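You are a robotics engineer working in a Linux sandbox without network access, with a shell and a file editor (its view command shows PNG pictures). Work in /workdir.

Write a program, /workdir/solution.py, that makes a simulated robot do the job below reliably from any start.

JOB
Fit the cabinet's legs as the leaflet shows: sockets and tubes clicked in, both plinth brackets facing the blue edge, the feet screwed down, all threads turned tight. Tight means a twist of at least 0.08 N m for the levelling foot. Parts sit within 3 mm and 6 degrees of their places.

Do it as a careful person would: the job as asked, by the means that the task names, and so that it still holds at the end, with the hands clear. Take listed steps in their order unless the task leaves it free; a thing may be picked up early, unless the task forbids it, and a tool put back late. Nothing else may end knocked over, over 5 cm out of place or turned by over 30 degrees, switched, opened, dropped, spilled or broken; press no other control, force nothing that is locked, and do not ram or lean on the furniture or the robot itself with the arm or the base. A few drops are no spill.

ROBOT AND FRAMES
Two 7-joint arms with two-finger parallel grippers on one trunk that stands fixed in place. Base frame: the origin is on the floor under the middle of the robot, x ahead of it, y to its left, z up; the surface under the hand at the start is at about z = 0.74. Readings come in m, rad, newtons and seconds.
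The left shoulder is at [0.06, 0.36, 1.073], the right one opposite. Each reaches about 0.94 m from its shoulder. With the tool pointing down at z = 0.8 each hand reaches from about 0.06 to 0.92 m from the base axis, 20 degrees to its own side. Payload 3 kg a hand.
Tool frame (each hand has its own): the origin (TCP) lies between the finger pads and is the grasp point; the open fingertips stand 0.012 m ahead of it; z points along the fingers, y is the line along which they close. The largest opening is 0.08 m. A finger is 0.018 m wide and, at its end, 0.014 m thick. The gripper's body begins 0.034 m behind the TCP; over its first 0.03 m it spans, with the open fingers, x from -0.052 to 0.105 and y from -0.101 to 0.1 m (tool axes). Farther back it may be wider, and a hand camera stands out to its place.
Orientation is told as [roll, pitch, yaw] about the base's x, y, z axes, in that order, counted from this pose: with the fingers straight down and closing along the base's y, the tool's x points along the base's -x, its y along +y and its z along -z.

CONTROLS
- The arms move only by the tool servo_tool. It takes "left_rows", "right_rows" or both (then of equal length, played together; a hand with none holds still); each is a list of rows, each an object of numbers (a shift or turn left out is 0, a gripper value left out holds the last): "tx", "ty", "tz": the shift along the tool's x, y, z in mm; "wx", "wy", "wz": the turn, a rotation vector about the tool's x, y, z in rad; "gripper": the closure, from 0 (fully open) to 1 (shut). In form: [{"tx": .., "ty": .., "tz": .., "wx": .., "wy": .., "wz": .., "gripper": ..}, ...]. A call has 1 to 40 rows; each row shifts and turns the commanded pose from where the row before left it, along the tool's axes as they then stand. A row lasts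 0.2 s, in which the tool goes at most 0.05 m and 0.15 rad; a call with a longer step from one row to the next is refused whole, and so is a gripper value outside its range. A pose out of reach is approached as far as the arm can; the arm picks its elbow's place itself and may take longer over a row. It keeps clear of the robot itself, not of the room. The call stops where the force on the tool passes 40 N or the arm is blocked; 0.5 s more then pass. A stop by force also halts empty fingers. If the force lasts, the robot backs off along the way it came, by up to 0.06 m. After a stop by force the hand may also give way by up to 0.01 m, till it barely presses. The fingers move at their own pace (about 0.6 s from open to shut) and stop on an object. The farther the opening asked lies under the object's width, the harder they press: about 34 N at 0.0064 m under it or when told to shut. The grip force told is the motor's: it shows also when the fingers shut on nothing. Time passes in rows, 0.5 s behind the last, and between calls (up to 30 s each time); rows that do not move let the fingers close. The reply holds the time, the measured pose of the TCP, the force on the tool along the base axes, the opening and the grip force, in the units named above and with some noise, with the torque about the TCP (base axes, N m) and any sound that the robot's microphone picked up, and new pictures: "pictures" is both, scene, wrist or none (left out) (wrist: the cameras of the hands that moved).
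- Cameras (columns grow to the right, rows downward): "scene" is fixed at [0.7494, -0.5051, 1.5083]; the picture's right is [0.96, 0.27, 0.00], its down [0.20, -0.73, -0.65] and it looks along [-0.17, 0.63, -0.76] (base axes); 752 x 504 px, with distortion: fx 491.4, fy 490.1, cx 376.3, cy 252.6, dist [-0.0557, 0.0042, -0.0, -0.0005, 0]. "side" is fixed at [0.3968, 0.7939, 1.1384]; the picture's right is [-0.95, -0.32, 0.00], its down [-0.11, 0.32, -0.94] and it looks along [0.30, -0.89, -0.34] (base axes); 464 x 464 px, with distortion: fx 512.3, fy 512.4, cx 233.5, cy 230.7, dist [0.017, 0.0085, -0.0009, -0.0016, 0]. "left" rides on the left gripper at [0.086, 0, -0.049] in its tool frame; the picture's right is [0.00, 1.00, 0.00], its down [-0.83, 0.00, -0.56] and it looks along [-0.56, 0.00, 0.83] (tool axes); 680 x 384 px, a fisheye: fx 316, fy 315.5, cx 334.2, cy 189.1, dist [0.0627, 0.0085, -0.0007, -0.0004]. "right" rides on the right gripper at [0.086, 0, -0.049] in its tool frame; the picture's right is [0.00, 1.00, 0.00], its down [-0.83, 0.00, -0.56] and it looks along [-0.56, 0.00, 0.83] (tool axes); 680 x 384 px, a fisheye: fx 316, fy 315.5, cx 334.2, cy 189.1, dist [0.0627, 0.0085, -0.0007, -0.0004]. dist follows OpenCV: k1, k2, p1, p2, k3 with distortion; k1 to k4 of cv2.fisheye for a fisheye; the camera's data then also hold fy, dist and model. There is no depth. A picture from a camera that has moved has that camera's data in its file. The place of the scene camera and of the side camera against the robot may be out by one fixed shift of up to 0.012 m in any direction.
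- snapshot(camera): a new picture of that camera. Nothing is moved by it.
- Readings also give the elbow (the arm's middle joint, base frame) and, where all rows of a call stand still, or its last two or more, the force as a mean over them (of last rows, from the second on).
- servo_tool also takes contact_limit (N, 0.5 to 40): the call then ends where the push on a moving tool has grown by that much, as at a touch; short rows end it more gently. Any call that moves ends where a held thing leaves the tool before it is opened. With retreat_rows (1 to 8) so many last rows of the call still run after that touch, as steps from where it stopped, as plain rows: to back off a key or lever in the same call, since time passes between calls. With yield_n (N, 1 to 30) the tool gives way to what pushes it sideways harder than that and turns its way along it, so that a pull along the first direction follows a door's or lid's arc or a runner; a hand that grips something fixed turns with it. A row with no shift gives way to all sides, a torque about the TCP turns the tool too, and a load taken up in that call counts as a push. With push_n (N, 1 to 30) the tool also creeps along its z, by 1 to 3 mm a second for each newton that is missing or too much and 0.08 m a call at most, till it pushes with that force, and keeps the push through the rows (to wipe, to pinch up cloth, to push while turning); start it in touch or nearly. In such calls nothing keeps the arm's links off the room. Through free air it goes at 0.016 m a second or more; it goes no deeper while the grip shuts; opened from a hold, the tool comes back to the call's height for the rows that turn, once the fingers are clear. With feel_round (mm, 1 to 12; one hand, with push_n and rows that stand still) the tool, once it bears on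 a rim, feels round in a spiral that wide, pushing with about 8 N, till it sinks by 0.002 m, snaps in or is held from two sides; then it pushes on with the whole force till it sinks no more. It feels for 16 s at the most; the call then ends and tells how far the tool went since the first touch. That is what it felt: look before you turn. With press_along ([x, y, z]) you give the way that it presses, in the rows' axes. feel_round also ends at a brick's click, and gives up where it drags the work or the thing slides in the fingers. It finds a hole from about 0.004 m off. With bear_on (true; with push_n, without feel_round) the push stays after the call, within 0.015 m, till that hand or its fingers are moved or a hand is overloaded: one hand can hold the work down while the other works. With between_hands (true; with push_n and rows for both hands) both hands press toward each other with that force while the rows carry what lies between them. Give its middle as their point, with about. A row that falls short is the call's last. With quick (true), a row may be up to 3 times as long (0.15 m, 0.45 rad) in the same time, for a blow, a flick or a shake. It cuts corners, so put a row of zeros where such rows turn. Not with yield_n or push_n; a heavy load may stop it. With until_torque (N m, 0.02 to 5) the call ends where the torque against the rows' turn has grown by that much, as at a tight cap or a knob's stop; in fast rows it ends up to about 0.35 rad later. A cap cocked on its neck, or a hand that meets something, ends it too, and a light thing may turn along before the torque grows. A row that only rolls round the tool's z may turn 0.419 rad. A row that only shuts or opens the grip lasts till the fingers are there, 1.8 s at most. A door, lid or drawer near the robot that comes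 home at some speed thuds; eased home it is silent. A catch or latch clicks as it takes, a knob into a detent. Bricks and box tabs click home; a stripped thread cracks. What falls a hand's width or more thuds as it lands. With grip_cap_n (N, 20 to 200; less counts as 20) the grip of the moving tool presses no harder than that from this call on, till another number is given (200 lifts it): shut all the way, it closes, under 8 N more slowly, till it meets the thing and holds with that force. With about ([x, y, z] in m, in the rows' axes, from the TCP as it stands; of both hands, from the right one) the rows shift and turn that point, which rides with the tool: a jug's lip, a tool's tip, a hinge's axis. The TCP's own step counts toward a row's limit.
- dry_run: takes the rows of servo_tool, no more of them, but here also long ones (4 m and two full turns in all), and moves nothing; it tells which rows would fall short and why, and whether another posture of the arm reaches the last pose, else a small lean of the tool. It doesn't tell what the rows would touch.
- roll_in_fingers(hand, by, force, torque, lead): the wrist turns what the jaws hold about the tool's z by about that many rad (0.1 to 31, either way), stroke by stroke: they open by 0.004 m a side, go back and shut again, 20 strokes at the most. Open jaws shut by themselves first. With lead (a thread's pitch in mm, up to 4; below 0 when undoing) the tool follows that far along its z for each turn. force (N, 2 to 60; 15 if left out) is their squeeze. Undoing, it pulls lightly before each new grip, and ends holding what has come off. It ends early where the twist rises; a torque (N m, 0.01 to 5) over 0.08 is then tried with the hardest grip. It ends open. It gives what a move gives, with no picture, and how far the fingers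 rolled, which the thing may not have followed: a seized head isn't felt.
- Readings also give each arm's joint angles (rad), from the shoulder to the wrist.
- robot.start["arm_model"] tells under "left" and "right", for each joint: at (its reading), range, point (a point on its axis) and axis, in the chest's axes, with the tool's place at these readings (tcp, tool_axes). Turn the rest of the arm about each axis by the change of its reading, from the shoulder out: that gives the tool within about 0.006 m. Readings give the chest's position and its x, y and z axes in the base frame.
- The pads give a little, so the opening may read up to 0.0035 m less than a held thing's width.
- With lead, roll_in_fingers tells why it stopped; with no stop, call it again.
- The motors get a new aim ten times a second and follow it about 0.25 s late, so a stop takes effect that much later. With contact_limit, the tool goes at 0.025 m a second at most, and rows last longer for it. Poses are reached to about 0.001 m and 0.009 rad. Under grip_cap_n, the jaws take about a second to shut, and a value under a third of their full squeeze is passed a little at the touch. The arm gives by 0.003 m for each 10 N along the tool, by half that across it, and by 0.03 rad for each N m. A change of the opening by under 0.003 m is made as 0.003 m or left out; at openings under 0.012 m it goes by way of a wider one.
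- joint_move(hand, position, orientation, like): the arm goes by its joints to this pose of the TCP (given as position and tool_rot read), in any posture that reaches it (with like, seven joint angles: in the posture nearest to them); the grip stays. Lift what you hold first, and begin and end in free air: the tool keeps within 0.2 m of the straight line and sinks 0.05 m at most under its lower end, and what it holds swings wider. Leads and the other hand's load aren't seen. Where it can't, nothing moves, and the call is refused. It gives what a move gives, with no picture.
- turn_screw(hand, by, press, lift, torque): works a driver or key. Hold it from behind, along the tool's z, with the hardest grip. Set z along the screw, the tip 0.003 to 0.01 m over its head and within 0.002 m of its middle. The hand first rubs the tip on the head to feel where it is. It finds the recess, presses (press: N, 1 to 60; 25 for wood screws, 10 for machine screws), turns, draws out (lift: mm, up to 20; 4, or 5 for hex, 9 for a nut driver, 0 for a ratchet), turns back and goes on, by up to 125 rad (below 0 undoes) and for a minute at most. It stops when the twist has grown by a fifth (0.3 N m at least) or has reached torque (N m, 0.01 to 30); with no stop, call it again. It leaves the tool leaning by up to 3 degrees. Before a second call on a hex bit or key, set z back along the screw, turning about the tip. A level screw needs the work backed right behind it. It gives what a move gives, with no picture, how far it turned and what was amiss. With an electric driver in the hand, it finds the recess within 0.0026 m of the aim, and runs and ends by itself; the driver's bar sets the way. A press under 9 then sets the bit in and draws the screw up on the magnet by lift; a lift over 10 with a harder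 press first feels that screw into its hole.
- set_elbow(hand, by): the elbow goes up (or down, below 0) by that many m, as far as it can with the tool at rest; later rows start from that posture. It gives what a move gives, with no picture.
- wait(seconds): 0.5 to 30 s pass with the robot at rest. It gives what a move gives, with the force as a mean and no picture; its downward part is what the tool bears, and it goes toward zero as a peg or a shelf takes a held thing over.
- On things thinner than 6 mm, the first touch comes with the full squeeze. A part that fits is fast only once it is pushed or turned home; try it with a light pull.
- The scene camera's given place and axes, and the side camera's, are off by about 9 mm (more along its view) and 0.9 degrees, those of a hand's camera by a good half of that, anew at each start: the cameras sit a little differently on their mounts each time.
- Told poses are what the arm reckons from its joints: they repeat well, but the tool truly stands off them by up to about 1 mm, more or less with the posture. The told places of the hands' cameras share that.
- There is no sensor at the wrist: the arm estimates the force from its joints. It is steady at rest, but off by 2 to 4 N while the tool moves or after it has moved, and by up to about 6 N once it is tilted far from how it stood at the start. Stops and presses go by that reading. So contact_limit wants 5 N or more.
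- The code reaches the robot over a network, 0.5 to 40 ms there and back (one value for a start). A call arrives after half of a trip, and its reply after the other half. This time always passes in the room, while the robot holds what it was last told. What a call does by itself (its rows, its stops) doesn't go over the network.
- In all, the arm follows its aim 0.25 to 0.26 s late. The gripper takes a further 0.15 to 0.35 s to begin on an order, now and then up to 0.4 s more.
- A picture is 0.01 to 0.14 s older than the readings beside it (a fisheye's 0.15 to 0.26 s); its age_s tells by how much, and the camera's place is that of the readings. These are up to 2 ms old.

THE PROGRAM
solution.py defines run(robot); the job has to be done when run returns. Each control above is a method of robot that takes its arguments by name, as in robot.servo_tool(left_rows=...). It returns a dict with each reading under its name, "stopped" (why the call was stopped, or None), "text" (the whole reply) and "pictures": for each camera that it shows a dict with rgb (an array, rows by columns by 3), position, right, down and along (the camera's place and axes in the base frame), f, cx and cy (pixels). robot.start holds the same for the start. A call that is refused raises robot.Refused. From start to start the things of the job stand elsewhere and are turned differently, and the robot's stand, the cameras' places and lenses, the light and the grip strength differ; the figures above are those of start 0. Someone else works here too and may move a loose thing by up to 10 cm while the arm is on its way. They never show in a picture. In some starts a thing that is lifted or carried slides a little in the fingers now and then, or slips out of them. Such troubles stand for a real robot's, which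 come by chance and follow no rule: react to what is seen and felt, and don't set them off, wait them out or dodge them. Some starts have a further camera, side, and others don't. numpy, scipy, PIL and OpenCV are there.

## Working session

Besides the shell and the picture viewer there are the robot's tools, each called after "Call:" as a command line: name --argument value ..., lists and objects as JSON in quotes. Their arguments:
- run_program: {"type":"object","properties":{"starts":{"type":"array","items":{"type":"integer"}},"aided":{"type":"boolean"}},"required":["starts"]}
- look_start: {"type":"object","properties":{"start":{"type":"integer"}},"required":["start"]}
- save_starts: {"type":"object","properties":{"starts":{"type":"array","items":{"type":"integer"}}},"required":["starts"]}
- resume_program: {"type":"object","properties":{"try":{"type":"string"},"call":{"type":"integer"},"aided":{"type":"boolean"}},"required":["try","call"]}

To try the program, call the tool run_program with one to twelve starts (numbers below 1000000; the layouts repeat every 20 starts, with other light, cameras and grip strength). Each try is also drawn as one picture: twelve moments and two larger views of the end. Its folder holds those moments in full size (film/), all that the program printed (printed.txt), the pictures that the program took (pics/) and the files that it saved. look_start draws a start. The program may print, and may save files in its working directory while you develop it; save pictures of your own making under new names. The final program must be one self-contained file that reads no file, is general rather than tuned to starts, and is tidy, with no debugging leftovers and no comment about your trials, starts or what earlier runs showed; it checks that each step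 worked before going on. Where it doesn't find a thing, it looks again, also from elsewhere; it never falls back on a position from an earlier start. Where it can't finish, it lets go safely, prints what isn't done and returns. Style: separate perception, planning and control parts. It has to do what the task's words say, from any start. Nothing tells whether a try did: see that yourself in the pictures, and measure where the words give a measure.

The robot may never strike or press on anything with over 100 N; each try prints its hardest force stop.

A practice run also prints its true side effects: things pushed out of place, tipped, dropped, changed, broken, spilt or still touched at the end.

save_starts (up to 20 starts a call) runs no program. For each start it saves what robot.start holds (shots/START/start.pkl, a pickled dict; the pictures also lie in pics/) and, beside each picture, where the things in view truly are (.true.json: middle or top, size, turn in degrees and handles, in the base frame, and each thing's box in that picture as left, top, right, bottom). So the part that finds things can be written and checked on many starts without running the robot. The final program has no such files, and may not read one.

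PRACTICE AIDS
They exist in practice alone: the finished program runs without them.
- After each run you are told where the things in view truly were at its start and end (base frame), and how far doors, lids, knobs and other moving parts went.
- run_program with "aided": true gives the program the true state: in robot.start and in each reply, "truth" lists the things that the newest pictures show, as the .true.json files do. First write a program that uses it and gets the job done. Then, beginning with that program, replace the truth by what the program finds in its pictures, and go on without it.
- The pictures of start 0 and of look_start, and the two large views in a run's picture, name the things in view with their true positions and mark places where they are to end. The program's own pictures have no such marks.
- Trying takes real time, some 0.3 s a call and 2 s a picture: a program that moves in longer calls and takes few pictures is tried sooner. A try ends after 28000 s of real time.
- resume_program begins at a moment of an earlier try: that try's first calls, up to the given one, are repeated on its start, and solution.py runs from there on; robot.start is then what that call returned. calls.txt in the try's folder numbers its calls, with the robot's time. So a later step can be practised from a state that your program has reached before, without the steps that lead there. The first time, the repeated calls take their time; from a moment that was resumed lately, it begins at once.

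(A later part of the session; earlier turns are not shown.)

```bash
cd /workdir; cat src/1_models.py src/2_perception.py
```

```text
"""Fits four legs (socket, tube, plinth bracket, levelling foot) to a cabinet's floor panel.

Sections: models, perception, planning, control, the job. Lengths are in m, angles in rad.
"""
from dataclasses import dataclass, field
from functools import cached_property, lru_cache
from itertools import combinations, islice, product, takewhile

import cv2
import numpy as np
from scipy import ndimage
from scipy.optimize import least_squares
from scipy.spatial.transform import Rotation

# ======================================================================================
# Models: poses, solids, the parts and the hand
# ======================================================================================

X, Y, Z = np.eye(3)
DOWN = np.diag([-1.0, 1.0, -1.0])  # tool axes with the fingers straight down


class Setback(Exception):
    """A step did not go as planned; look again and try anew."""


class Impasse(Setback):
    """A setback that is not worth many more tries."""


def turn(vector):
    return Rotation.from_rotvec(vector).as_matrix()


def unit(v):
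    return v / (np.linalg.norm(v, axis=-1, keepdims=True) + 1e-12)


def wrap(angle):
    return (angle + np.pi) % (2 * np.pi) - np.pi


def angles(step):
    """A full turn in steps of so many degrees."""
    return np.radians(np.arange(-180, 180, step))


def heading(v):
    return np.arctan2(v[1], v[0])


def apart(a, b):
    """Horizontal distance of two points."""
    return float(np.hypot(a[0] - b[0], a[1] - b[1]))


def swing(a, b):
    """The least rotation that takes direction a to direction b."""
    axis = np.cross(a, b)
    return turn(unit(axis) * np.arctan2(np.linalg.norm(axis), a @ b))


@dataclass(frozen=True, eq=False)
class Pose:
    p: np.ndarray
    R: np.ndarray = field(default_factory=lambda: np.eye(3))

    def __call__(self, points):
        return points @ self.R.T + self.p

    def __matmul__(self, other):
        return Pose(self(other.p), self.R @ other.R)

    def local(self, points):
        return (points - self.p) @ self.R

    def inverse(self):
        return Pose(-self.p @ self.R, self.R.T)

    def shifted(self, by):
        return Pose(self.p + by, self.R)

    def at_height(self, z):
        return self.shifted((z - self.p[2]) * Z)

    def turned(self, rotation, about):
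        return Pose(about + rotation @ (self.p - about), rotation @ self.R)

    def near(self, other, distance, angle):
        return (np.linalg.norm(self.p - other.p) < distance
                and np.trace(self.R.T @ other.R) > 1 + 2 * np.cos(angle))

    @property
    def axis(self):
        return self.R[:, 2]

    @property
    def tilt(self):
        return float(np.arccos(np.clip(self.R[2, 2], -1, 1)))


def slab_span(origin, rays, low, high):
    """Ray lengths at which rays enter and leave the space between two planes."""
    rays = np.where(np.abs(rays) < 1e-9, 1e-9, rays)
    a, b = (low - origin) / rays, (high - origin) / rays
    return np.minimum(a, b), np.maximum(a, b)


def pipe_span(origin, rays, radius):
    """Ray lengths at which rays enter and leave an endless cylinder about z."""
    a = (rays[:, :2] ** 2).sum(1) + 1e-12
    b = rays[:, :2] @ origin[:2] / a
    square = b * b - (origin[:2] @ origin[:2] - radius ** 2) / a
    root = np.where(square > 0, np.sqrt(np.abs(square)), -np.inf)
    return -b - root, -b + root


@dataclass(frozen=True)
class Drum:
    """A cylinder about z, hollow if it has a bore."""
    low: float
    high: float
    radius: float
    bore: float = 0.0

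    def cast(self, origin, rays):
        slab, pipe = slab_span(origin[2], rays[:, 2], self.low, self.high), pipe_span(origin, rays, self.radius)
        enter, leave = np.maximum(slab[0], pipe[0]), np.minimum(slab[1], pipe[1])
        if self.bore:
            hollow = pipe_span(origin, rays, self.bore)
            enter = np.where((hollow[0] < enter) & (enter < hollow[1]), hollow[1], enter)
        return np.where((enter <= leave) & (enter > 0), enter, np.inf)

    def distance(self, points):
        r = np.hypot(points[..., 0], points[..., 1])
        out = np.maximum(r - self.radius, self.bore - r) if self.bore else r - self.radius
        along = np.maximum(self.low - points[..., 2], points[..., 2] - self.high)
        return np.hypot(np.maximum(out, 0), np.maximum(along, 0)) + np.minimum(np.maximum(out, along), 0)

    def _round(self, radius, step):
        marks = np.linspace(0, 2 * np.pi, max(8, int(2 * np.pi * radius / step)), endpoint=False)
        return np.stack([np.cos(marks), np.sin(marks), 0 * marks], 1)

    def edges(self, eye, step):
        """Points and tangents of the rims and of the side lines as seen from the eye."""
        for radius, z in product({self.radius, self.bore} - {0.0}, {self.low, self.high}):
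            out = self._round(radius, min(step, radius / 5))
            yield radius * out + z * Z, np.cross(Z, out)
        heights = np.arange(self.low + step / 2, self.high, step)[:, None]
        spread = np.arccos(min(1.0, self.radius / (np.hypot(*eye[:2]) + 1e-9)))
        for angle in heading(eye) + np.array([-spread, spread]):
            yield self.radius * turn(angle * Z)[:, 0] + heights * Z, np.tile(Z, (len(heights), 1))

    def corners(self):
        return np.array(list(product(*[(-self.radius, self.radius)] * 2, (self.low, self.high))))

    def skin(self, step):
        heights = np.linspace(self.low, self.high, 2 + int((self.high - self.low) / step))
        return np.vstack([self.radius * self._round(self.radius, step) + z * Z for z in heights])


class Box:
    def __init__(self, x, y, z):
        self.low, self.high = np.sort([x, y, z], axis=1).T

    def cast(self, origin, rays):
        enter, leave = slab_span(origin, rays, self.low, self.high)
        enter, leave = enter.max(1), leave.min(1)
        return np.where((enter <= leave) & (enter > 0), enter, np.inf)

    def distance(self, points):
        out = np.maximum(self.low - points, points - self.high)
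        return np.linalg.norm(np.maximum(out, 0), axis=-1) + np.minimum(out.max(-1), 0)

    def edges(self, eye, step):
        for k in range(3):
            marks = np.arange(step / 2, self.high[k] - self.low[k], step)[:, None]
            for corner in self.corners():
                if corner[k] == self.low[k]:
                    yield corner + marks * np.eye(3)[k], np.tile(np.eye(3)[k], (len(marks), 1))

    def corners(self):
        return np.array(list(product(*zip(self.low, self.high))))

    def skin(self, step):
        grid = np.array(list(product(*[np.linspace(a, b, 2 + int((b - a) / step))
                                       for a, b in zip(self.low, self.high)])))
        return grid[self.distance(grid) > -1e-6]


@dataclass(frozen=True)
class Hold:
    """A place to grip a part, in its own frame, and the hand's turns there in degrees."""
    point: tuple
    width: float
    cost: float = 0.0
    depth: float = 0.003                        # how far ahead of the TCP that point lies
    rolls: tuple = (0,)                         # about the part's axis
    skews: tuple = tuple(range(-180, 180, 15))  # of the fingers from that axis
    twists: tuple = (0,)                        # about the fingers, so that they shut aslant


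@dataclass(frozen=True, eq=False)
class Shape:
    """A kind of thing. Its origin is the middle of its lower end as fitted, z its axis."""
    name: str
    solids: tuple
    length: float = 0.0
    seat: float = 0.0      # height of the origin over the panel when fitted
    mouth: float = 0.0     # height over the panel of the rim that it has to pass
    entry: float = 0.0     # how far past that rim it is led before it may be let go
    holds: tuple = ()
    rests: tuple = ()      # each a turn in which it rests on a flat top, then turns from which it falls to that
    pale: bool = False     # light grey, else dark grey
    round: bool = True
    ends_alike: bool = False

    def cast(self, origin, rays):
        return np.min([solid.cast(origin, rays) for solid in self.solids], axis=0)

    def distance(self, points):
        return np.min([solid.distance(points) for solid in self.solids], axis=0)

    @cached_property
    def skin(self):
        return np.vstack([solid.skin(0.008) for solid in self.solids])

    @cached_property
    def corners(self):
        return np.vstack([solid.corners() for solid in self.solids])


def tipped(axis, *degrees):
    return tuple(turn(np.radians(angle) * axis) for angle in degrees)


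def shallow_holds(width, *heights):
    """Holds with the very fingertips on a round part that lies in a groove."""
    return tuple(Hold((0, 0, z), width, 1.0, 0.009, skews=(-120, -105, -90, -75, -60, 60, 75, 90, 105, 120))
                 for z in heights)


def wall_holds():
    """Holds on the bracket's ring with one finger inside it, which suit any turn of the hand."""
    walls = [(angle, 0.0171, 0.0066) for angle in range(60, 301, 15)] + [(0, 0.0191, 0.0106)]
    return tuple(Hold(tuple(turn(np.radians(angle) * Z) @ (radius, 0, height)), width, 0.6, 0.010,
                      (angle - 90, angle + 90), (skew,))
                 for height, skew in ((0.010, 0), (0.006, 180)) for angle, radius, width in walls)


HOLE = Shape("hole", (Drum(-0.0001, 0.0, 0.0075),))
SOCKET = Shape("socket", (Drum(0.0, 0.012, 0.007), Drum(0.012, 0.017, 0.029), Drum(0.017, 0.047, 0.020, 0.0162)),
               length=0.047, seat=-0.012, mouth=0.0, entry=0.003,
               rests=(tipped(Y, 29, 45), tipped(Y, 107, 90, 120)),
               holds=(Hold((0, 0, 0.032), 0.040),
                      Hold((0, 0, 0.0145), 0.058, 0.4),
                      Hold((0.019, 0, 0.0295), 0.035, 2.0, skews=(75, 90), twists=(-90, 90)),
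                      *shallow_holds(0.040, 0.036)))
TUBE = Shape("tube", (Drum(0.0, 0.100, 0.016, 0.0113),),
             length=0.100, seat=0.005, mouth=0.035, entry=0.007, ends_alike=True,
             rests=(tipped(Y, 0), tipped(Y, 90, 75, 105)),
             holds=(Hold((0, 0, 0.076), 0.032),
                    Hold((0, 0, 0.090), 0.032, 0.4),
                    Hold((0, 0, 0.050), 0.032, 0.4),
                    *(Hold((0, 0, z), 0.032, 2.0, skews=(-90, 90), twists=(-35, -20, 20, 35)) for z in (0.05, 0.08)),
                    *shallow_holds(0.032, 0.06, 0.08, 0.093)))
BRACKET = Shape("bracket", (Drum(0.0, 0.016, 0.0204, 0.0165), Box((0.0195, 0.0244), (-0.022, 0.022), (0.0, 0.024))),
                length=0.024, seat=0.035, mouth=0.105, entry=0.010, pale=True, round=False,
                rests=(tipped(Y, 0, -20, 20, -45, 40) + tipped(X, -20, 20, -45, 45), tipped(Y, 90, 75, 110, 125),
                       tipped(Y, 191, 180), tipped(X, 90), tipped(X, -90)),
                holds=(Hold((0, 0, 0.010), 0.041, 0.0, 0.010, (0, 180)),
                       Hold((0, 0, 0.010), 0.041, 0.3, 0.010, (-15, 15, 165, 195), (0,)),
                       Hold((0.002, 0, 0.010), 0.045, 0.4, 0.008, (-90, 90)),
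                       Hold((0.022, 0, 0.015), 0.044, 0.8, 0.007, (0, 180)),
                       Hold((-0.015, 0, 0.008), 0.016, 2.0, rolls=(120, 150, 180, 210, 240), skews=(90,),
                            twists=(-90, 90)),
                       *wall_holds()))
FOOT = Shape("foot", (Drum(0.002, 0.035, 0.0106), Drum(0.035, 0.0635, 0.0161), Drum(0.0635, 0.074, 0.0281),
                      Drum(0.074, 0.076, 0.0268)),
             length=0.076, seat=0.0712, mouth=0.105, entry=0.010,
             rests=(tipped(Y, 75, 60, 90, 105), tipped(Y, 180)),
             holds=(Hold((0, 0, 0.069), 0.056, 0.0, 0.001),
                    Hold((0, 0, 0.046), 0.032, 0.4),
                    Hold((0, 0, 0.020), 0.021, 0.8),
                    Hold((0.028, 0, 0.0698), 0.0125, 2.0, skews=(90,), twists=(-90, 90)),
                    *shallow_holds(0.032, 0.046)))
KIT = {SOCKET: 4, TUBE: 4, BRACKET: 2, FOOT: 4}  # in the leaflet's order

# The panel's origin is the middle of its top; its x axis points to the blue edge.
PANEL_HALF = np.array([0.14, 0.15])
HOLES = np.array([[x, y, 0.0] for x in (0.09, -0.09) for y in (0.10, -0.10)])
PANEL_THICKNESS = 0.018
TRIM = Shape("trim", (*(Box((x, x), (-0.15, 0.15), (-PANEL_THICKNESS, 0)) for x in (-0.14, 0.14)),
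                      *(Box((-0.14, 0.14), (y, y), (-PANEL_THICKNESS, 0)) for y in (-0.15, 0.15)),
                      Box((0.12, 0.14), (-0.15, 0.15), (0, 0))))  # the panel's sides and its blue edge
CLEATS_HALF = ((0.084, 0.163), (0.153, 0.09))  # of the pairs of strips that hem the panel in
STAND_TOPS = {SOCKET: -0.004, FOOT: 0.004}      # over the panel's top
PEG = Shape("wood", (Drum(-0.02, 0.015, 0.0105),))
TABLE_TOP = 0.74
THREAD_PITCH_MM = 4.0
THREAD_LENGTH = 0.012

WIDEST = 0.08
FINGER_WIDTH = 0.020
WRIST_RADIUS = 0.065
PALM = (Box((-0.033, 0.033), (-0.103, 0.103), (-0.11, -0.034)),
        Box((-0.055, 0.0), (-0.02, 0.02), (-0.085, -0.041)),
        Box((0.0, 0.108), (-0.018, 0.018), (-0.10, -0.045)),
        Box((-0.05, 0.05), (-0.10, 0.10), (-0.16, -0.11)),
        Box((-0.05, 0.05), (-0.05, 0.05), (-0.27, -0.16)))


def fingers(gap):
    """The fingers' boxes in the tool frame at this opening."""
    steps = ((0.0, 0.014, -0.004, 0.012), (0.005, 0.022, -0.016, -0.004), (0.010, 0.027, -0.034, -0.016))
    return tuple(Box((-FINGER_WIDTH / 2, FINGER_WIDTH / 2),
                     (side * (gap / 2 + inner), side * (gap / 2 + outer)), (back, front))
                 for side in (-1, 1) for inner, outer, back, front in steps)


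@dataclass(eq=False)
class Part:
    shape: Shape
    pose: Pose
    tried: list = field(default_factory=list)  # tool poses in which a hand has gone for it

    @property
    def middle(self):
        return self.pose(self.shape.length / 2 * Z)

    @property
    def points(self):
        return self.pose(self.shape.skin)

    @property
    def upright(self):
        return self.pose.tilt < 0.01

    def cast(self, eye, rays):
        return self.shape.cast(self.pose.local(eye), rays @ self.pose.R)

    def distance(self, points):
        return self.shape.distance(self.pose.local(points))

    def at(self, pose):
        return Part(self.shape, pose)

    def same(self, other):
        return other is not None and other.shape is self.shape and np.linalg.norm(other.middle - self.middle) < 0.012


# ======================================================================================
# Perception: the hand cameras, the panel and the poses of parts
# ======================================================================================

class View:
    """A hand camera's picture with its lens, its pose and the fingers that show in it."""

    def __init__(self, picture, tool, gap, correction):
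        u, _, vt = np.linalg.svd(np.array([picture[k] for k in ("right", "down", "along")], float).T)
        self.told = Pose(np.array(picture["position"], float), u @ vt)
        self.pose = self.told @ correction
        self.tool = tool
        self.fingers = Part(Shape("fingers", fingers(gap - 0.004) + fingers(gap + 0.004)), tool)
        self.focal = np.array([picture["f"], picture.get("fy", picture["f"])])
        self.centre = np.array([picture["cx"], picture["cy"]])
        self.bend = [float(k) for k in picture["dist"][:4]]
        self.raw = np.asarray(picture["rgb"])[..., :3]
        self.size = np.array(self.raw.shape[1::-1])

    def shift(self, by):
        self.told, self.pose, self.tool = (pose.shifted(by) for pose in (self.told, self.pose, self.tool))
        self.fingers.pose = self.tool

    def _stretch(self, angle):
        k, square = self.bend, angle * angle
        return 1 + square * (k[0] + square * (k[1] + square * (k[2] + square * k[3])))

    def project(self, points, pose=None):
        q = (pose or self.pose).local(points)
        off = np.sqrt(q[..., 0] ** 2 + q[..., 1] ** 2) + 1e-9
        angle = np.minimum(np.arctan2(off, q[..., 2]), 1.6)
        return q[..., :2] * (angle * self._stretch(angle) / off)[..., None] * self.focal + self.centre

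    def rays(self, pixels):
        flat = (pixels - self.centre) / self.focal
        off = np.linalg.norm(flat, axis=-1, keepdims=True) + 1e-9
        angle = off
        for _ in range(6):
            angle = off / self._stretch(angle)
        return np.concatenate([flat / off * np.sin(angle), np.cos(angle)], -1) @ self.pose.R.T

    def on_level(self, pixels, z):
        rays = self.rays(pixels)
        return self.pose.p + rays * ((z - self.pose.p[2]) / np.minimum(rays[..., 2:], -1e-3))

    def shows(self, pixels, border=3):
        return ((pixels >= border) & (pixels < self.size - border - 1)).all(-1)

    def cover(self, parts, grow=0):
        """Mask of the pixels that these parts take up."""
        mask = np.zeros(self.raw.shape[:2], np.uint8)
        for part in parts:
            for solid in part.shape.solids:
                pixels = self.project(part.pose(solid.skin(0.012)))
                if self.shows(pixels).any():
                    cv2.fillConvexPoly(mask, cv2.convexHull(np.round(pixels).astype(np.int32)), 1)
        return cv2.dilate(mask, np.ones((2 * grow + 1,) * 2, np.uint8)) > 0

    @cached_property
    def rgb(self):
        """The picture, lightly smoothed, with white at about 1."""
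        smooth = cv2.GaussianBlur(self.raw.astype(np.float32), (0, 0), 0.7)
        return smooth / max(float(np.percentile(smooth[..., 1], 97)), 60.0)

    def channel(self, shape):
        """The colour in which a shape stands out best against wood."""
        return self.rgb[..., 2] if shape.pale else 0.7 * self.rgb[..., 0] + 0.3 * self.rgb[..., 1]


def sample(image, pixels):
    return ndimage.map_coordinates(image, [pixels[..., 1], pixels[..., 0]], order=1, mode="nearest")


def ramp(value, zero, one):
    return np.clip((value - zero) / (one - zero), 0, 1)


# ---- the panel and the cameras' mounts ----

def dark_spots(view):
    """Middles of the small dark spots that have white all round."""
    light = view.rgb.min(2)
    around = cv2.morphologyEx(light, cv2.MORPH_CLOSE, np.ones((41, 41), np.uint8))
    depth = ramp(light / (around + 1e-3), 0.8, 0.55)
    labels, _ = ndimage.label((depth > 0.5) & (around > 0.55))
    spots = []
    for index, (rows, cols) in enumerate(ndimage.find_objects(labels), 1):
        if min(rows.start, cols.start) < 8 or max(rows.stop - rows.start, cols.stop - cols.start) > 40:
            continue
        patch = slice(rows.start - 8, rows.stop + 8), slice(cols.start - 8, cols.stop + 8)
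        away = ndimage.distance_transform_edt(labels[patch] != index)
        rim = (light[patch] / around[patch])[(away > 4) & (away < 8)]
        if (away == 0).sum() >= 12 and rim.size and rim.min() > 0.78:
            row, col = ndimage.center_of_mass(depth[patch] * (away < 3))
            spots.append((patch[1].start + col, patch[0].start + row))
    return np.array(spots).reshape(-1, 2)


def blue_edge_score(view, panel):
    """How blue the panel's +x edge would be in this view."""
    strip = np.array([[[x, y, 0.0] for x in np.arange(0.115, 0.155, 0.003)] for y in np.linspace(-0.1, 0.1, 9)])
    pixels = view.project(panel(strip))
    blue = sample(view.rgb[..., 2] - view.rgb[..., 0], pixels) * view.shows(pixels)
    return float(np.median(blue.max(1)))


def find_panel(view):
    """The panel's pose from its four holes and its blue edge, or None."""
    spots = dark_spots(view)
    rough = view.on_level(spots, TABLE_TOP + 2 * PANEL_THICKNESS)
    near = [i for i in range(len(spots)) if apart(rough[i], view.pose.p) < 0.7][:16]
    best, least = None, 1.5
    for four in map(list, combinations(near, 4)):
        middle = rough[four].mean(0)
        if np.abs(np.linalg.norm(rough[four] - middle, axis=1) / np.linalg.norm(HOLES[0]) - 1).max() > 0.25:
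            continue
        for corner in rough[four]:
            guess = Pose(middle, turn((heading(corner - middle) - heading(HOLES[0])) * Z))
            seen = spots[four][np.linalg.norm(guess(HOLES)[:, None] - rough[four], axis=2).argmin(1)]
            fit = least_squares(lambda v: (view.project(Pose(v[:3], turn(v[3] * Z))(HOLES)) - seen).ravel(),
                                np.r_[middle, heading(guess.R[:, 0])], x_scale=0.01)
            panel, error = Pose(fit.x[:3], turn(fit.x[3] * Z)), np.sqrt(np.mean(fit.fun ** 2))
            if error < least and blue_edge_score(view, panel) > 0.12:
                best, least = panel, error
    return best


def calibrate(views, panel):
    """Fit a camera's error on its mount and the panel's pose to the holes in several views."""
    spots = [dark_spots(view) for view in views]

    def unpack(v):
        return Pose(v[:3], turn(v[3:6])), Pose(panel.p + v[6:9], turn(v[9] * Z) @ panel.R)

    def misses(v):
        correction, moved = unpack(v)
        return np.reshape([min(seen - pixel, key=np.linalg.norm) for view, seen in zip(views, spots) if len(seen)
                           for pixel in view.project(moved(HOLES), view.told @ correction)], (-1, 2))

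    spread = np.array([0.006] * 3 + [0.01] * 3 + [0.03] * 3 + [0.1])
    v = np.zeros(10)
    for gate in (35, 6, 2.5):
        used = np.linalg.norm(misses(v), axis=1) < gate
        v = least_squares(lambda v: np.r_[misses(v)[used].ravel(), 0.4 * v / spread],
                          v, x_scale=spread, loss="soft_l1", f_scale=gate / 4).x
    if used.sum() < 12:
        raise Setback("too few holes seen to calibrate the camera")
    correction, panel = unpack(v)
    for view in views:
        view.pose = view.told @ correction
    return correction, panel


# ---- fitting a shape's edges to pictures ----

def contour(part, view, others):
    """The edges of a part that should show in a view.

    Gives their points (part's frame), their pixels, their normals in the picture and the
    sign of the step in brightness along each normal (0 where it may be either).
    """
    eye = view.pose.p
    step = 4 * np.linalg.norm(part.middle - eye) / view.focal[0]
    lines = [line for solid in part.shape.solids for line in solid.edges(part.pose.local(eye), step)]
    points, tangents = (np.vstack(column) for column in zip(*lines))
    pixels = view.project(part.pose(points))
    along = unit(view.project(part.pose(points + 1e-4 * tangents)) - pixels)
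    normals = along[:, ::-1] * (1, -1)
    depth = np.linalg.norm(part.pose(points) - eye, axis=1)
    others = [o for o in others + [view.fingers] if o is not part]
    keep, hits, shades = view.shows(pixels, 6), [], []
    for side in (-1, 1):
        rays = view.rays(pixels + 0.25 * side * normals)
        hit = part.cast(eye, rays)
        upward = part.distance(eye + rays * np.minimum(hit, 9)[:, None] + 1e-5 * Z) / 1e-5
        hits.append(hit)
        shades.append(np.where(hit < 9, np.clip(upward, 0, 1), 0.5 if part.shape.pale else 2.0))
    contrast = shades[1] - shades[0]
    keep &= (np.abs(np.minimum(*hits) - depth) < 0.006) & (np.abs(contrast) > 0.45)
    outline = np.maximum(*hits) > 9
    unsure = np.maximum(*shades) < 0.7
    for side, hit in zip((-1, 1), hits):
        rays = view.rays(pixels[keep] + 3 * side * normals[keep])
        blocked = np.zeros(len(rays), bool)
        for other in others:
            reach = other.cast(eye, rays)
            blocked |= reach < depth[keep] - 0.005
            unsure[keep] |= (reach < 9) & (other.shape.name != "wood")
            if other.shape.length and other.shape.pale == part.shape.pale or other is view.fingers:
                blocked |= (reach < 9) & (hit[keep] > 9)
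        keep[keep] = ~blocked
    signs = np.sign(contrast) * ~(part.shape.pale & outline & unsure)
    return points[keep], pixels[keep], normals[keep], signs[keep], outline[keep]


def nearest_edges(image, pixels, normals, signs, window):
    """For each pixel, the offset along its normal of the best edge, and that edge's strength."""
    offsets = np.arange(-window - 1, window + 1.01, 0.5)
    lines = pixels[:, None] + offsets[:, None] * normals[:, None]
    sideways = (normals[:, ::-1] * (1, -1))[:, None]
    profile = sum(sample(image, lines + k * sideways) for k in (-1, 0, 1)) / 3
    slope = profile[:, 2:] - profile[:, :-2]
    slope = np.where(signs[:, None] == 0, np.abs(slope), slope * signs[:, None])
    before, at, after = slope[:, :-2], slope[:, 1:-1], slope[:, 2:]
    strength = np.where((at >= before) & (at > after), at / (profile[:, 2:-2] + 0.15), 0)
    best = (np.sqrt(np.maximum(strength, 0)) * np.exp(-0.5 * (offsets[2:-2] / window) ** 2)).argmax(1)
    pick = np.arange(len(pixels)), best
    nudge = 0.25 * (before[pick] - after[pick]) / np.minimum(before[pick] - 2 * at[pick] + after[pick], -1e-6)
    return offsets[2:-2][best] + np.clip(nudge, -0.25, 0.25), strength[pick]


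def refine(part, views, others, spread, axes=np.eye(3), pivot=None, windows=(6, 3, 2)):
    """Move a part so that its edges meet those in the pictures.

    spread tells how far it may be off along and about the axes. Gives the pose and the
    share of its outline that the pictures bear out.
    """
    if not views:
        return part.pose, 0.0
    spread, pivot = np.array(spread, float), part.middle if pivot is None else pivot
    others = [other for other in others if other is not part]
    images = [view.channel(part.shape) for view in views]

    def moved(v):
        rotation = turn(axes @ (v * spread)[3:])
        if part.shape.round:
            rotation = swing(part.pose.axis, rotation @ part.pose.axis)
        return part.pose.turned(rotation, pivot).shifted(axes @ (v * spread)[:3])

    def misfit(v):
        pose = moved(v)
        return np.concatenate([((view.project(pose(points)) - found) * normals).sum(1)
                               for view, points, found, normals in marks])

    v = np.zeros(6)
    for window in windows:
        marks, strengths, counts = [], [], []
        for view, image in zip(views, images):
            points, pixels, normals, signs, outline = contour(part.at(moved(v)), view, others)
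            offsets, strength = nearest_edges(image, pixels, normals, signs, window)
            marks.append((view, points, pixels + offsets[:, None] * normals, normals))
            strengths.append(strength)
            counts.append(outline | part.shape.pale)
        strength, counts = np.concatenate(strengths), np.concatenate(counts)
        trust = ramp(strength, 0.02, 0.12)
        if (trust > 0).sum() < 12:
            return part.pose, 0.0
        for _ in range(3):
            error = misfit(v)
            slopes = np.stack([(misfit(v + 1e-3 * d) - error) / 1e-3 for d in np.eye(6)], 1)
            weighted = slopes.T * (trust / (1 + (3 * error / window) ** 2))
            v = v - np.linalg.solve(weighted @ slopes + np.eye(6), weighted @ error + v)
    met = (np.abs(misfit(v)) < 1.3) & (strength > 0.03)
    return moved(v), float(met[counts].sum() / max(counts.sum(), 20))
```

```bash
cd /workdir; cat src/6_job.py
```

```text
# ======================================================================================
# The job
# ======================================================================================

PATIENCE = 20                                                     # moves for one part on one leg
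ROUND_VIEWS = ((0.0, 0.1), (0.0, 0.8), (1.2, 0.6), (-1.2, 0.6))   # (turn, slant) of the line of sight
CLOSE_VIEWS = ((0.0, 0.05), (0.0, 0.6), (1.4, 0.5), (-1.4, 0.5), (0.0, -0.3), (0.7, 0.35), (-0.7, 0.35),
               (2.2, 0.4), (-2.2, 0.4), (0.7, 0.7), (-0.7, 0.7))
BRACKET_VIEWS = ((0.0, 0.6), (0.7, 0.6), (-0.7, 0.6))
SWEEP_SHIFTS = ((0, 0, 0), (-0.06, 0.11, 0), (0.07, -0.11, 0))    # each search of the table looks from elsewhere
SURE = 0.45                                                       # share of an outline that confirms a part
SQUARE = np.radians(3.5)                                          # how far a bracket may be turned


class Job:
    def __init__(self, robot):
        self.arms = [Arm(robot, "left"), Arm(robot, "right")]
        self.scene = None
        self.working = self.arms[0]
        self.upset = False     # whether a setback has still to be recovered from
        self.vain_sweeps = 0   # searches of the whole table since all parts were last accounted for
        self.clicks_due = 0
        self.doubts = []

    # ---- getting about ----

    def obstacles(self):
        return self.scene.obstacles() if self.scene else []

    def park(self, arm):
        rest = Pose(arm.shoulder + (0.38, 0.12 * np.sign(arm.shoulder[1]), 0.0), DOWN)
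        if np.linalg.norm(arm.pose.p - rest.p) < 0.02:
            return
        self.working = arm
        try:
            arm.travel(route(arm, rest, WIDEST, self.obstacles()), gap=WIDEST)
            if not arm.twisted:
                return
        except Setback:
            if arm.pose.p[2] < rest.p[2] - 0.07:
                raise
        arm.unwind(rest)

    def make_way(self, arm):
        for other in self.arms:
            if other is not arm or (arm.twisted and not arm.holding):
                self.park(other)
        self.working = arm

    def choose(self, plans, purpose):
        """The first of the plans whose poses the robot says that it reaches."""
        for plan in islice(plans, 4 * MOST_PLANS):
            self.make_way(plan.arm)
            if plan.arm.reaches(plan.poses):
                return plan
        raise Impasse(f"no way to {purpose}")

    def move(self, arm, goal, gap=WIDEST, look=True):
        """Take the empty hand to a pose, with the other arm out of the way."""
        self.make_way(arm)
        return arm.travel(route(arm, goal, max(gap, arm.gap), self.obstacles()), gap=gap, look=look)

    # ---- looking ----

    def nearest_arm(self, point):
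        return min(self.arms, key=lambda arm: apart(arm.shoulder, point) - 0.1 * (arm is self.working))

    def look_round(self, point, sights=ROUND_VIEWS, distance=0.32, arm=None):
        """Views of a point from those of the given directions that an arm can take."""
        arm = arm or self.nearest_arm(point)
        self.make_way(arm)
        views = []
        for sight in sights:
            for tool in (arm.sighting(point, *sight, distance + more) for more in (0, 0.05)):
                if arm.may_reach(tool) and clears(arm, tool, WIDEST, self.obstacles(), 0.025) and arm.reaches([tool]):
                    views.append(self.move(arm, tool))
                    break
        return views

    def look_closely(self, point):
        """Close views of a point, from directions in which nothing known hides it."""
        arm = self.nearest_arm(point)

        def open_to_view(sight):
            tool = arm.sighting(point, *sight, 0.25)
            line = np.linspace(point, tool(arm.camera.p), 30)[3:]
            return arm.may_reach(tool) and all(part.distance(line).min() > 0.004 for part in self.scene.parts())

        return self.look_round(point, sorted(list(filter(open_to_view, CLOSE_VIEWS))[:5]), 0.21, arm)

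    def locate_panel(self):
        for arm in self.arms:
            panel = find_panel(arm.first_view)
            if panel:
                return panel
        for x, y, arm in product((0.62, 0.45, 0.75), (0.05, 0.25, 0.45), self.arms):
            point = np.array([x, y * np.sign(arm.shoulder[1]), TABLE_TOP])
            for view in self.look_round(point, ((0.0, 0.4),), 0.42, arm):
                panel = find_panel(view)
                if panel:
                    return panel
        raise Impasse("the panel was not found")

    def survey(self):
        """Find the panel, calibrate both hand cameras on its holes, and find the parts."""
        panel, views, sides = self.locate_panel(), [], []
        for arm in self.arms:
            side = np.sign(arm.shoulder[1]) * Y
            own = self.look_round(panel.p + 0.05 * side, ROUND_VIEWS + ((0.0, 0.45),), 0.36, arm)
            own += self.look_round(panel.p + 0.25 * side, ROUND_VIEWS, 0.34, arm)
            arm.correction, seen = calibrate(own, panel)
            if self.scene is None:
                panel, self.scene = seen, Scene(seen)
            arm.set_offset(panel.p - seen.p)
            for view in own:
                view.shift(arm.offset)
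            views += own
            sides.append(panel.p + 0.25 * side)
        self.scene.loose = self.search(views, sides, fallen=False)
        self.scene.furnish()
        if any(self.scene.missing().values()):
            self.take_stock(panel.p)
            self.scene.furnish()

    def search(self, views, places, **how):
        scene = self.scene
        return find_parts(views, scene.parts(), scene.furniture, scene.missing(), places, **how)

    def take_stock(self, place):
        """Look round a place, then farther afield, until all loose parts are accounted for."""
        scene, views = self.scene, []
        farther = [scene.panel.p + shift + (x, y, 0) for shift in SWEEP_SHIFTS[self.vain_sweeps:][:1]
                   for x, y in product((0, 0.15, -0.15), (0, -0.25, 0.25, -0.45, 0.45))]
        stations = [np.r_[place[:2], scene.panel.p[2]]]
        stations += sorted((s for s in farther if apart(s, place) > 0.1), key=lambda s: apart(s, place))
        for station in stations:
            views = views[-8:] + self.look_round(station)
            self.recheck(views, station)
            for guess in self.search(views, [station], fallen=True, least=0.3):
                if any(scene.missing().values()):
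                    close = self.look_closely(guess.middle)
                    close += views[-4:] * (len(close) < 4)
                    scene.loose += self.search(close, [guess.middle], fallen=True, within=0.09)
            if not any(scene.missing().values()):
                self.vain_sweeps = 0
                return
        self.vain_sweeps += 1

    def recheck(self, views, station):
        """Forget the loose parts near a station that are no longer where they were."""
        for part in [p for p in self.scene.loose if apart(p.middle, station) < 0.2]:
            showing = [view for view in views if view.shows(view.project(part.middle), 25)]
            if len(showing) >= 2:
                spread = [0.003] * 3 + [0.05 * (not part.upright)] * 2 + [0.05]
                part.pose, support = refine(part, showing, self.scene.obstacles(part), spread)
                if support < SURE:
                    self.scene.loose.remove(part)

    def sight_part(self, part, view):
        """Correct a loose part's pose from a close view."""
        fallen = not part.upright
        spread = (0.004, 0.004, 0.0005 * fallen, 0.02 * fallen, 0.02 * fallen, 0.1)
        pose, support = refine(part, [view], self.scene.obstacles(part), spread, windows=(10, 5, 3, 2))
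        if support < SURE:
            if len(part.tried) > 2 and part in self.scene.loose:
                self.scene.loose.remove(part)
            raise Setback(f"the {part.shape.name} is not where it was")
        part.pose = pose

    def sight_leg(self, leg, view, held):
        """Correct a leg's place if a close view shows its hole or what stands in it."""
        stack = [part for part in self.scene.stack(leg) if part.shape.round]
        mark = stack[-1] if stack else Part(HOLE, Pose(leg.base))
        pose, support = refine(mark, [view], self.scene.parts(mark) + [held], (0.004, 0.004, 0, 0, 0, 0),
                               windows=(10, 5, 3, 2))
        if support > SURE:
            leg.base = leg.base + pose.p - mark.pose.p

    def sight_hold(self, grip, view):
        """Correct the hold if the view shows that the part has slid in the fingers."""
        tool = view.tool
        held = grip.part.at(tool @ grip.hold.inverse())
        pose, support = find_in_hand(held, view, self.obstacles())
        slid = np.linalg.norm(pose(held.shape.skin) - held.points, axis=1).max()
        if support > SURE and (slid > 0.002 or not held.shape.round):
            grip.hold = pose.inverse() @ tool
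        return grip.part.at(tool @ grip.hold.inverse())

    def sight_entered(self, part, leg, views):
        """Find how a part stands on its leg; gives its height over its seat."""
        seat = self.scene.place(part.shape, leg).p
        pose, support = find_on_leg(part, seat, views, self.scene.obstacles(part))
        if support < SURE:
            raise Setback(f"the {part.shape.name} is not seen on {leg.name}")
        part.pose = pose
        return pose.p[2] - seat[2]

    # ---- handling ----

    def approach(self, grip):
        """Bring the open fingers round the part, after a last close look at it."""
        arm, part = grip.arm, grip.part
        part.pose = grip.guise
        part.tried.append(grip.tool)
        self.sight_part(part, self.move(arm, backed(grip.tool, BACK_OFF), grip.grasp.opening))
        grip.guise = part.pose
        arm.settle_at(backed(grip.tool, BACK_OFF - 0.015))
        if not arm.creep(grip.tool):
            raise Setback(f"the fingers met something on their way to the {part.shape.name}")

    def pick(self, grip):
        self.approach(grip)
        grip.arm.close_on(grip.grasp)
        grip.hold = grip.part.pose.inverse() @ grip.arm.pose
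        self.scene.loose.remove(grip.part)

    def carry(self, grip, goal):
        """Take the held part to a pose and give the view from there."""
        arm, load = grip.arm, grip.part.at(grip.hold.inverse())
        view = arm.travel(carrying_route(self.scene, arm, goal @ grip.hold, grip.grasp.width, load), look=True)
        arm.check_hold(grip.grasp)
        return view

    def let_go(self, grip, look):
        arm = grip.arm
        grip.part.pose = arm.pose @ grip.hold.inverse()
        arm.set_gap(grip.grasp.opening)
        return arm.go(backed(arm.pose, BACK_OFF), 0.02, look=look)

    def set_down(self, grip, goal):
        self.sight_hold(grip, self.carry(grip, goal.shifted(0.04 * Z)))
        arm, end = grip.arm, goal @ grip.hold
        arm.settle_at(end.shifted(0.025 * Z))
        arm.creep(end.shifted(-0.003 * Z), 6)
        if arm.pose.p[2] > end.p[2] + 0.006 and goal.tilt < 0.01:
            arm.feel_in()
        self.let_go(grip, look=False)
        self.take_stock(goal.p)

    def lead_in(self, grip, axes, leg):
        """Lead the held part into its place on the leg, far enough for it to stay there."""
        arm, shape = grip.arm, grip.part.shape
        for _ in range(4):
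            view = self.carry(grip, Pose(leg.base + (shape.mouth + BACK_OFF) * Z, axes))
            held = self.sight_hold(grip, view)
            if shape.round:
                axes = swing(held.pose.axis, Z) @ held.pose.R
            self.sight_leg(leg, view, held)
            over = Pose(leg.base + (shape.mouth + 0.004) * Z, axes) @ grip.hold
            arm.settle_at(over)
            if shape.round or not arm.creep(over.shifted(-(shape.entry + 0.007) * Z), 5, 0.0015):
                arm.feel_in()
            if (arm.pose @ grip.hold.inverse()).p[2] < leg.base[2] + shape.mouth - shape.entry:
                if not shape.round:
                    self.run_down(grip, axes, leg)
                self.scene.loose.append(grip.part)
                self.sight_entered(grip.part, leg, [self.let_go(grip, look=True)])
                return
            arm.go(arm.pose.shifted(0.02 * Z), 0.005)
        raise Setback(f"the {shape.name} did not go in")

    def run_down(self, grip, axes, leg):
        """Take the held bracket down the tube as far as the hand gets, and turn it to face the right way."""
        arm = grip.arm
        low = leg.base[2] + lowest_release(self.scene, grip, axes, leg)
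        arm.creep(arm.pose.shifted((low - (arm.pose @ grip.hold.inverse()).p[2]) * Z))
        held = self.sight_hold(grip, arm.go(arm.pose, look=True))
        error = wrap(heading(held.pose.R[:, 0]) - heading(axes[:, 0]))
        if abs(error) > np.radians(1):
            arm.creep(arm.pose.turned(turn(-error * Z), held.pose.p), 12)

    def bring(self, shape, leg):
        """Put a part into the leg, or where that can't be done at once, make one easier to take."""
        scene = self.scene
        try:
            plan = self.choose(bringing_plans(scene, self.arms, shape, leg), f"take a {shape.name}")
        except Impasse:
            scene.loose = [part for part in scene.loose if part not in scene.free(shape)]
            raise
        if isinstance(plan, Push):
            self.nudge(plan, 0.0)
            self.take_stock(plan.track[-1].p)
        else:
            self.transfer(plan, leg)

    def transfer(self, plan, leg):
        """Pick a part up and take it to the plan's goal; failing that, put it back."""
        grip = plan.grip
        self.pick(grip)
        try:
            if plan.enters:
                self.lead_in(grip, plan.goal.R, leg)
            else:
                self.set_down(grip, plan.goal)
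        except Setback as setback:
            if not grip.arm.holding:
                raise
            print(f"The {grip.part.shape.name} goes back: {setback}")
            self.set_down(grip, grip.guise)

    # ---- making fast ----

    @property
    def clicks_owed(self):
        return self.clicks_due - sum(arm.clicks for arm in self.arms)

    def click_in(self, part, leg):
        """Press on the part's rim with the fingertips until it sits and no click is owed."""
        shape, rim = part.shape, part.shape.solids[-1]
        grip = self.choose(working_plans(self.scene, self.arms, part), f"press the {shape.name}").grip
        arm, gap = grip.arm, rim.radius + rim.bore - 0.011
        home = Pose(self.scene.place(shape, leg).p + (shape.length + 0.012) * Z, grip.tool.R)
        proud = part.pose.p[2] - leg.base[2] - shape.seat
        self.move(arm, home.shifted((proud + 0.02) * Z), gap, look=False)
        for force in (30, 40, 30, 40):
            arm.settle_at(home.shifted((proud + 0.004) * Z))
            if arm.push(force) - home.p[2] < 0.004 and self.clicks_owed <= 0:
                return
        view = arm.go(home.shifted((proud + 0.05) * Z), 0.015, gap=grip.grasp.opening, look=True)
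        if self.sight_entered(part, leg, [view]) > 0.003:
            raise Impasse(f"the {shape.name} does not go home")

    def square(self, part, leg):
        """See that the bracket lies on the collar with its plate to the blue edge; else nudge it there."""
        def measure():
            height = self.sight_entered(part, leg, self.look_round(part.middle, BRACKET_VIEWS, 0.25))
            return height, wrap(heading(self.scene.panel.R[:, 0]) - heading(part.pose.R[:, 0]))

        depths = {-1: 0.0, 1: 0.0}  # how far past the planned end the push goes, for each way round
        proud, error = measure()
        for _ in range(8):
            if abs(error) < SQUARE and proud < 0.003:
                return
            side = 1 if error > 0 else -1
            by = side * (min(abs(error), 0.44) if abs(error) >= SQUARE else 0.2)
            plan = self.choose(turning_pushes(self.scene, self.arms, part, by), "turn the bracket")
            finished, expected = self.nudge(plan, depths[side]), error - by
            proud, error = measure()
            depths[side] += finished * np.clip(side * wrap(error - expected) * LEVER, -0.004, 0.004)
        raise Impasse("the bracket does not lie square")

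    def nudge(self, plan, depth):
        """Push a part with a fingertip, so much past the planned end; tells whether the push went all the way."""
        arm, (outside, first, near, last) = plan.arm, plan.poses
        self.move(arm, outside, plan.gap, look=False)
        if not arm.creep(first):
            raise Setback("the fingers met something on their way to a push")
        arm.settle_at(near, 0.005)
        finished = arm.creep(last.shifted(depth * plan.along), 10, 0.002)
        arm.travel([[arm.pose.shifted(-0.008 * plan.along)], [outside]], 0.01)
        return finished

    def screw_down(self, part, leg):
        """Turn the foot until the thread is tight, and try the twist once more."""
        grip = self.choose(working_plans(self.scene, self.arms, part), "turn the foot").grip
        arm, proud = grip.arm, part.pose.p[2] - leg.base[2] - FOOT.seat
        self.approach(grip)
        if not leg.threaded and proud < THREAD_LENGTH / 2:
            # It has slid past the start of the thread: set it on anew.
            arm.close_on(grip.grasp)
            arm.creep(arm.pose.shifted((THREAD_LENGTH + 0.004 - proud) * Z))
            arm.feel_in()
        leg.threaded = True
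        turns = 2 * np.pi * THREAD_LENGTH * 1000 / THREAD_PITCH_MM
        tight = (any(arm.screw(angle, 0.15) for angle in (turns + 12, turns, turns))
                 and any(arm.screw(1, 0.3) for _ in range(2)))
        arm.set_gap(WIDEST)
        proud = self.sight_entered(part, leg, [arm.go(backed(arm.pose, BACK_OFF), 0.02, look=True)])
        if not tight or abs(proud) > 0.003:
            leg.threaded = tight
            raise Impasse("the foot is not down and tight")

    # ---- the steps ----

    def release(self, arm):
        """Open the fingers, with what they hold set down first, and draw them back."""
        if arm.holding:
            arm.creep(arm.pose.at_height(TABLE_TOP + 0.015), 6)
        arm.set_gap(min(WIDEST, max(arm.gap, 0.03) + 0.015))
        arm.creep(backed(arm.pose, 0.04), 15)

    def persist(self, what, step):
        """Repeat a step, taking stock after each setback, until it tells that it is done or patience runs out."""
        patience = PATIENCE
        while patience > 0:
            patience -= 1
            try:
                if self.upset:
                    place = self.working.pose.p
                    self.release(self.working)
                    self.take_stock(place)
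                    self.upset = False
                if step():
                    return True
            except Setback as setback:
                print(f"{what}: {setback}")
                self.upset = True
                patience -= 6 * isinstance(setback, Impasse)
        return False

    def advance(self, shape, leg):
        """The next move for one part on one leg; tells whether that part is done."""
        part = self.scene.entered(shape, leg)
        if part is None:
            self.bring(shape, leg)
            return False
        {SOCKET: self.click_in, TUBE: self.click_in, BRACKET: self.square, FOOT: self.screw_down}[shape](part, leg)
        self.scene.loose.remove(part)
        leg.fitted.append(shape)
        return True

    def secure(self):
        """Press the legs together again, the nearest first, while a click is owed."""
        for leg in sorted(self.scene.legs, key=lambda leg: apart(leg.base, self.working.pose.p)):
            stack = [part for part in self.scene.stack(leg) if part.shape.round]
            if stack and self.clicks_owed > 0:
                self.click_in(stack[-1], leg)
        return True

    def fit(self, shape, leg):
        what = f"{shape.name} on {leg.name}"
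        self.clicks_due += (shape in (SOCKET, TUBE)) - self.clicks_owed
        if self.persist(what, lambda: self.advance(shape, leg)):
            self.persist(what, self.secure)
            if self.clicks_owed > 0:
                self.doubts.append(f"a click at the {what}")

    def inspect(self, leg):
        """See once more to a leg's bracket, which turns freely, and to what may have popped out meanwhile."""
        self.square(Part(BRACKET, self.scene.place(BRACKET, leg)), leg)
        return self.secure()

    def assemble(self):
        self.survey()
        for shape, _ in product(KIT, range(2)):
            legs = [leg for leg in self.scene.legs if leg.needs[len(leg.fitted):][:1] == [shape]]
            while legs:
                leg = next_leg(self.scene, self.arms, shape, legs)
                legs.remove(leg)
                self.fit(shape, leg)
        self.clicks_due -= self.clicks_owed
        for leg in self.scene.legs:
            if BRACKET in leg.fitted and not self.persist(f"bracket on {leg.name}", lambda: self.inspect(leg)):
                self.doubts.append(f"squaring the bracket on {leg.name}")

    def leave(self):
        """Put down what is still held, take both hands clear and say what is left undone."""
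        for arm in sorted(self.arms, key=lambda arm: arm is not self.working):
            try:
                if self.upset and arm is self.working:
                    self.release(arm)
                self.park(arm)
            except Setback as setback:
                print(f"The {arm.side} hand could not be taken clear: {setback}")
        undone = ["all of it"] if self.scene is None else self.doubts + [
            f"{shape.name} on {leg.name}" for leg in self.scene.legs for shape in leg.needs[len(leg.fitted):]]
        print("Not done: " + ", ".join(undone) if undone else "All four legs are fitted.")


def run(robot):
    job = Job(robot)
    try:
        job.assemble()
    except Setback as setback:
        print(f"Stopped: {setback}")
    finally:
        job.leave()
```

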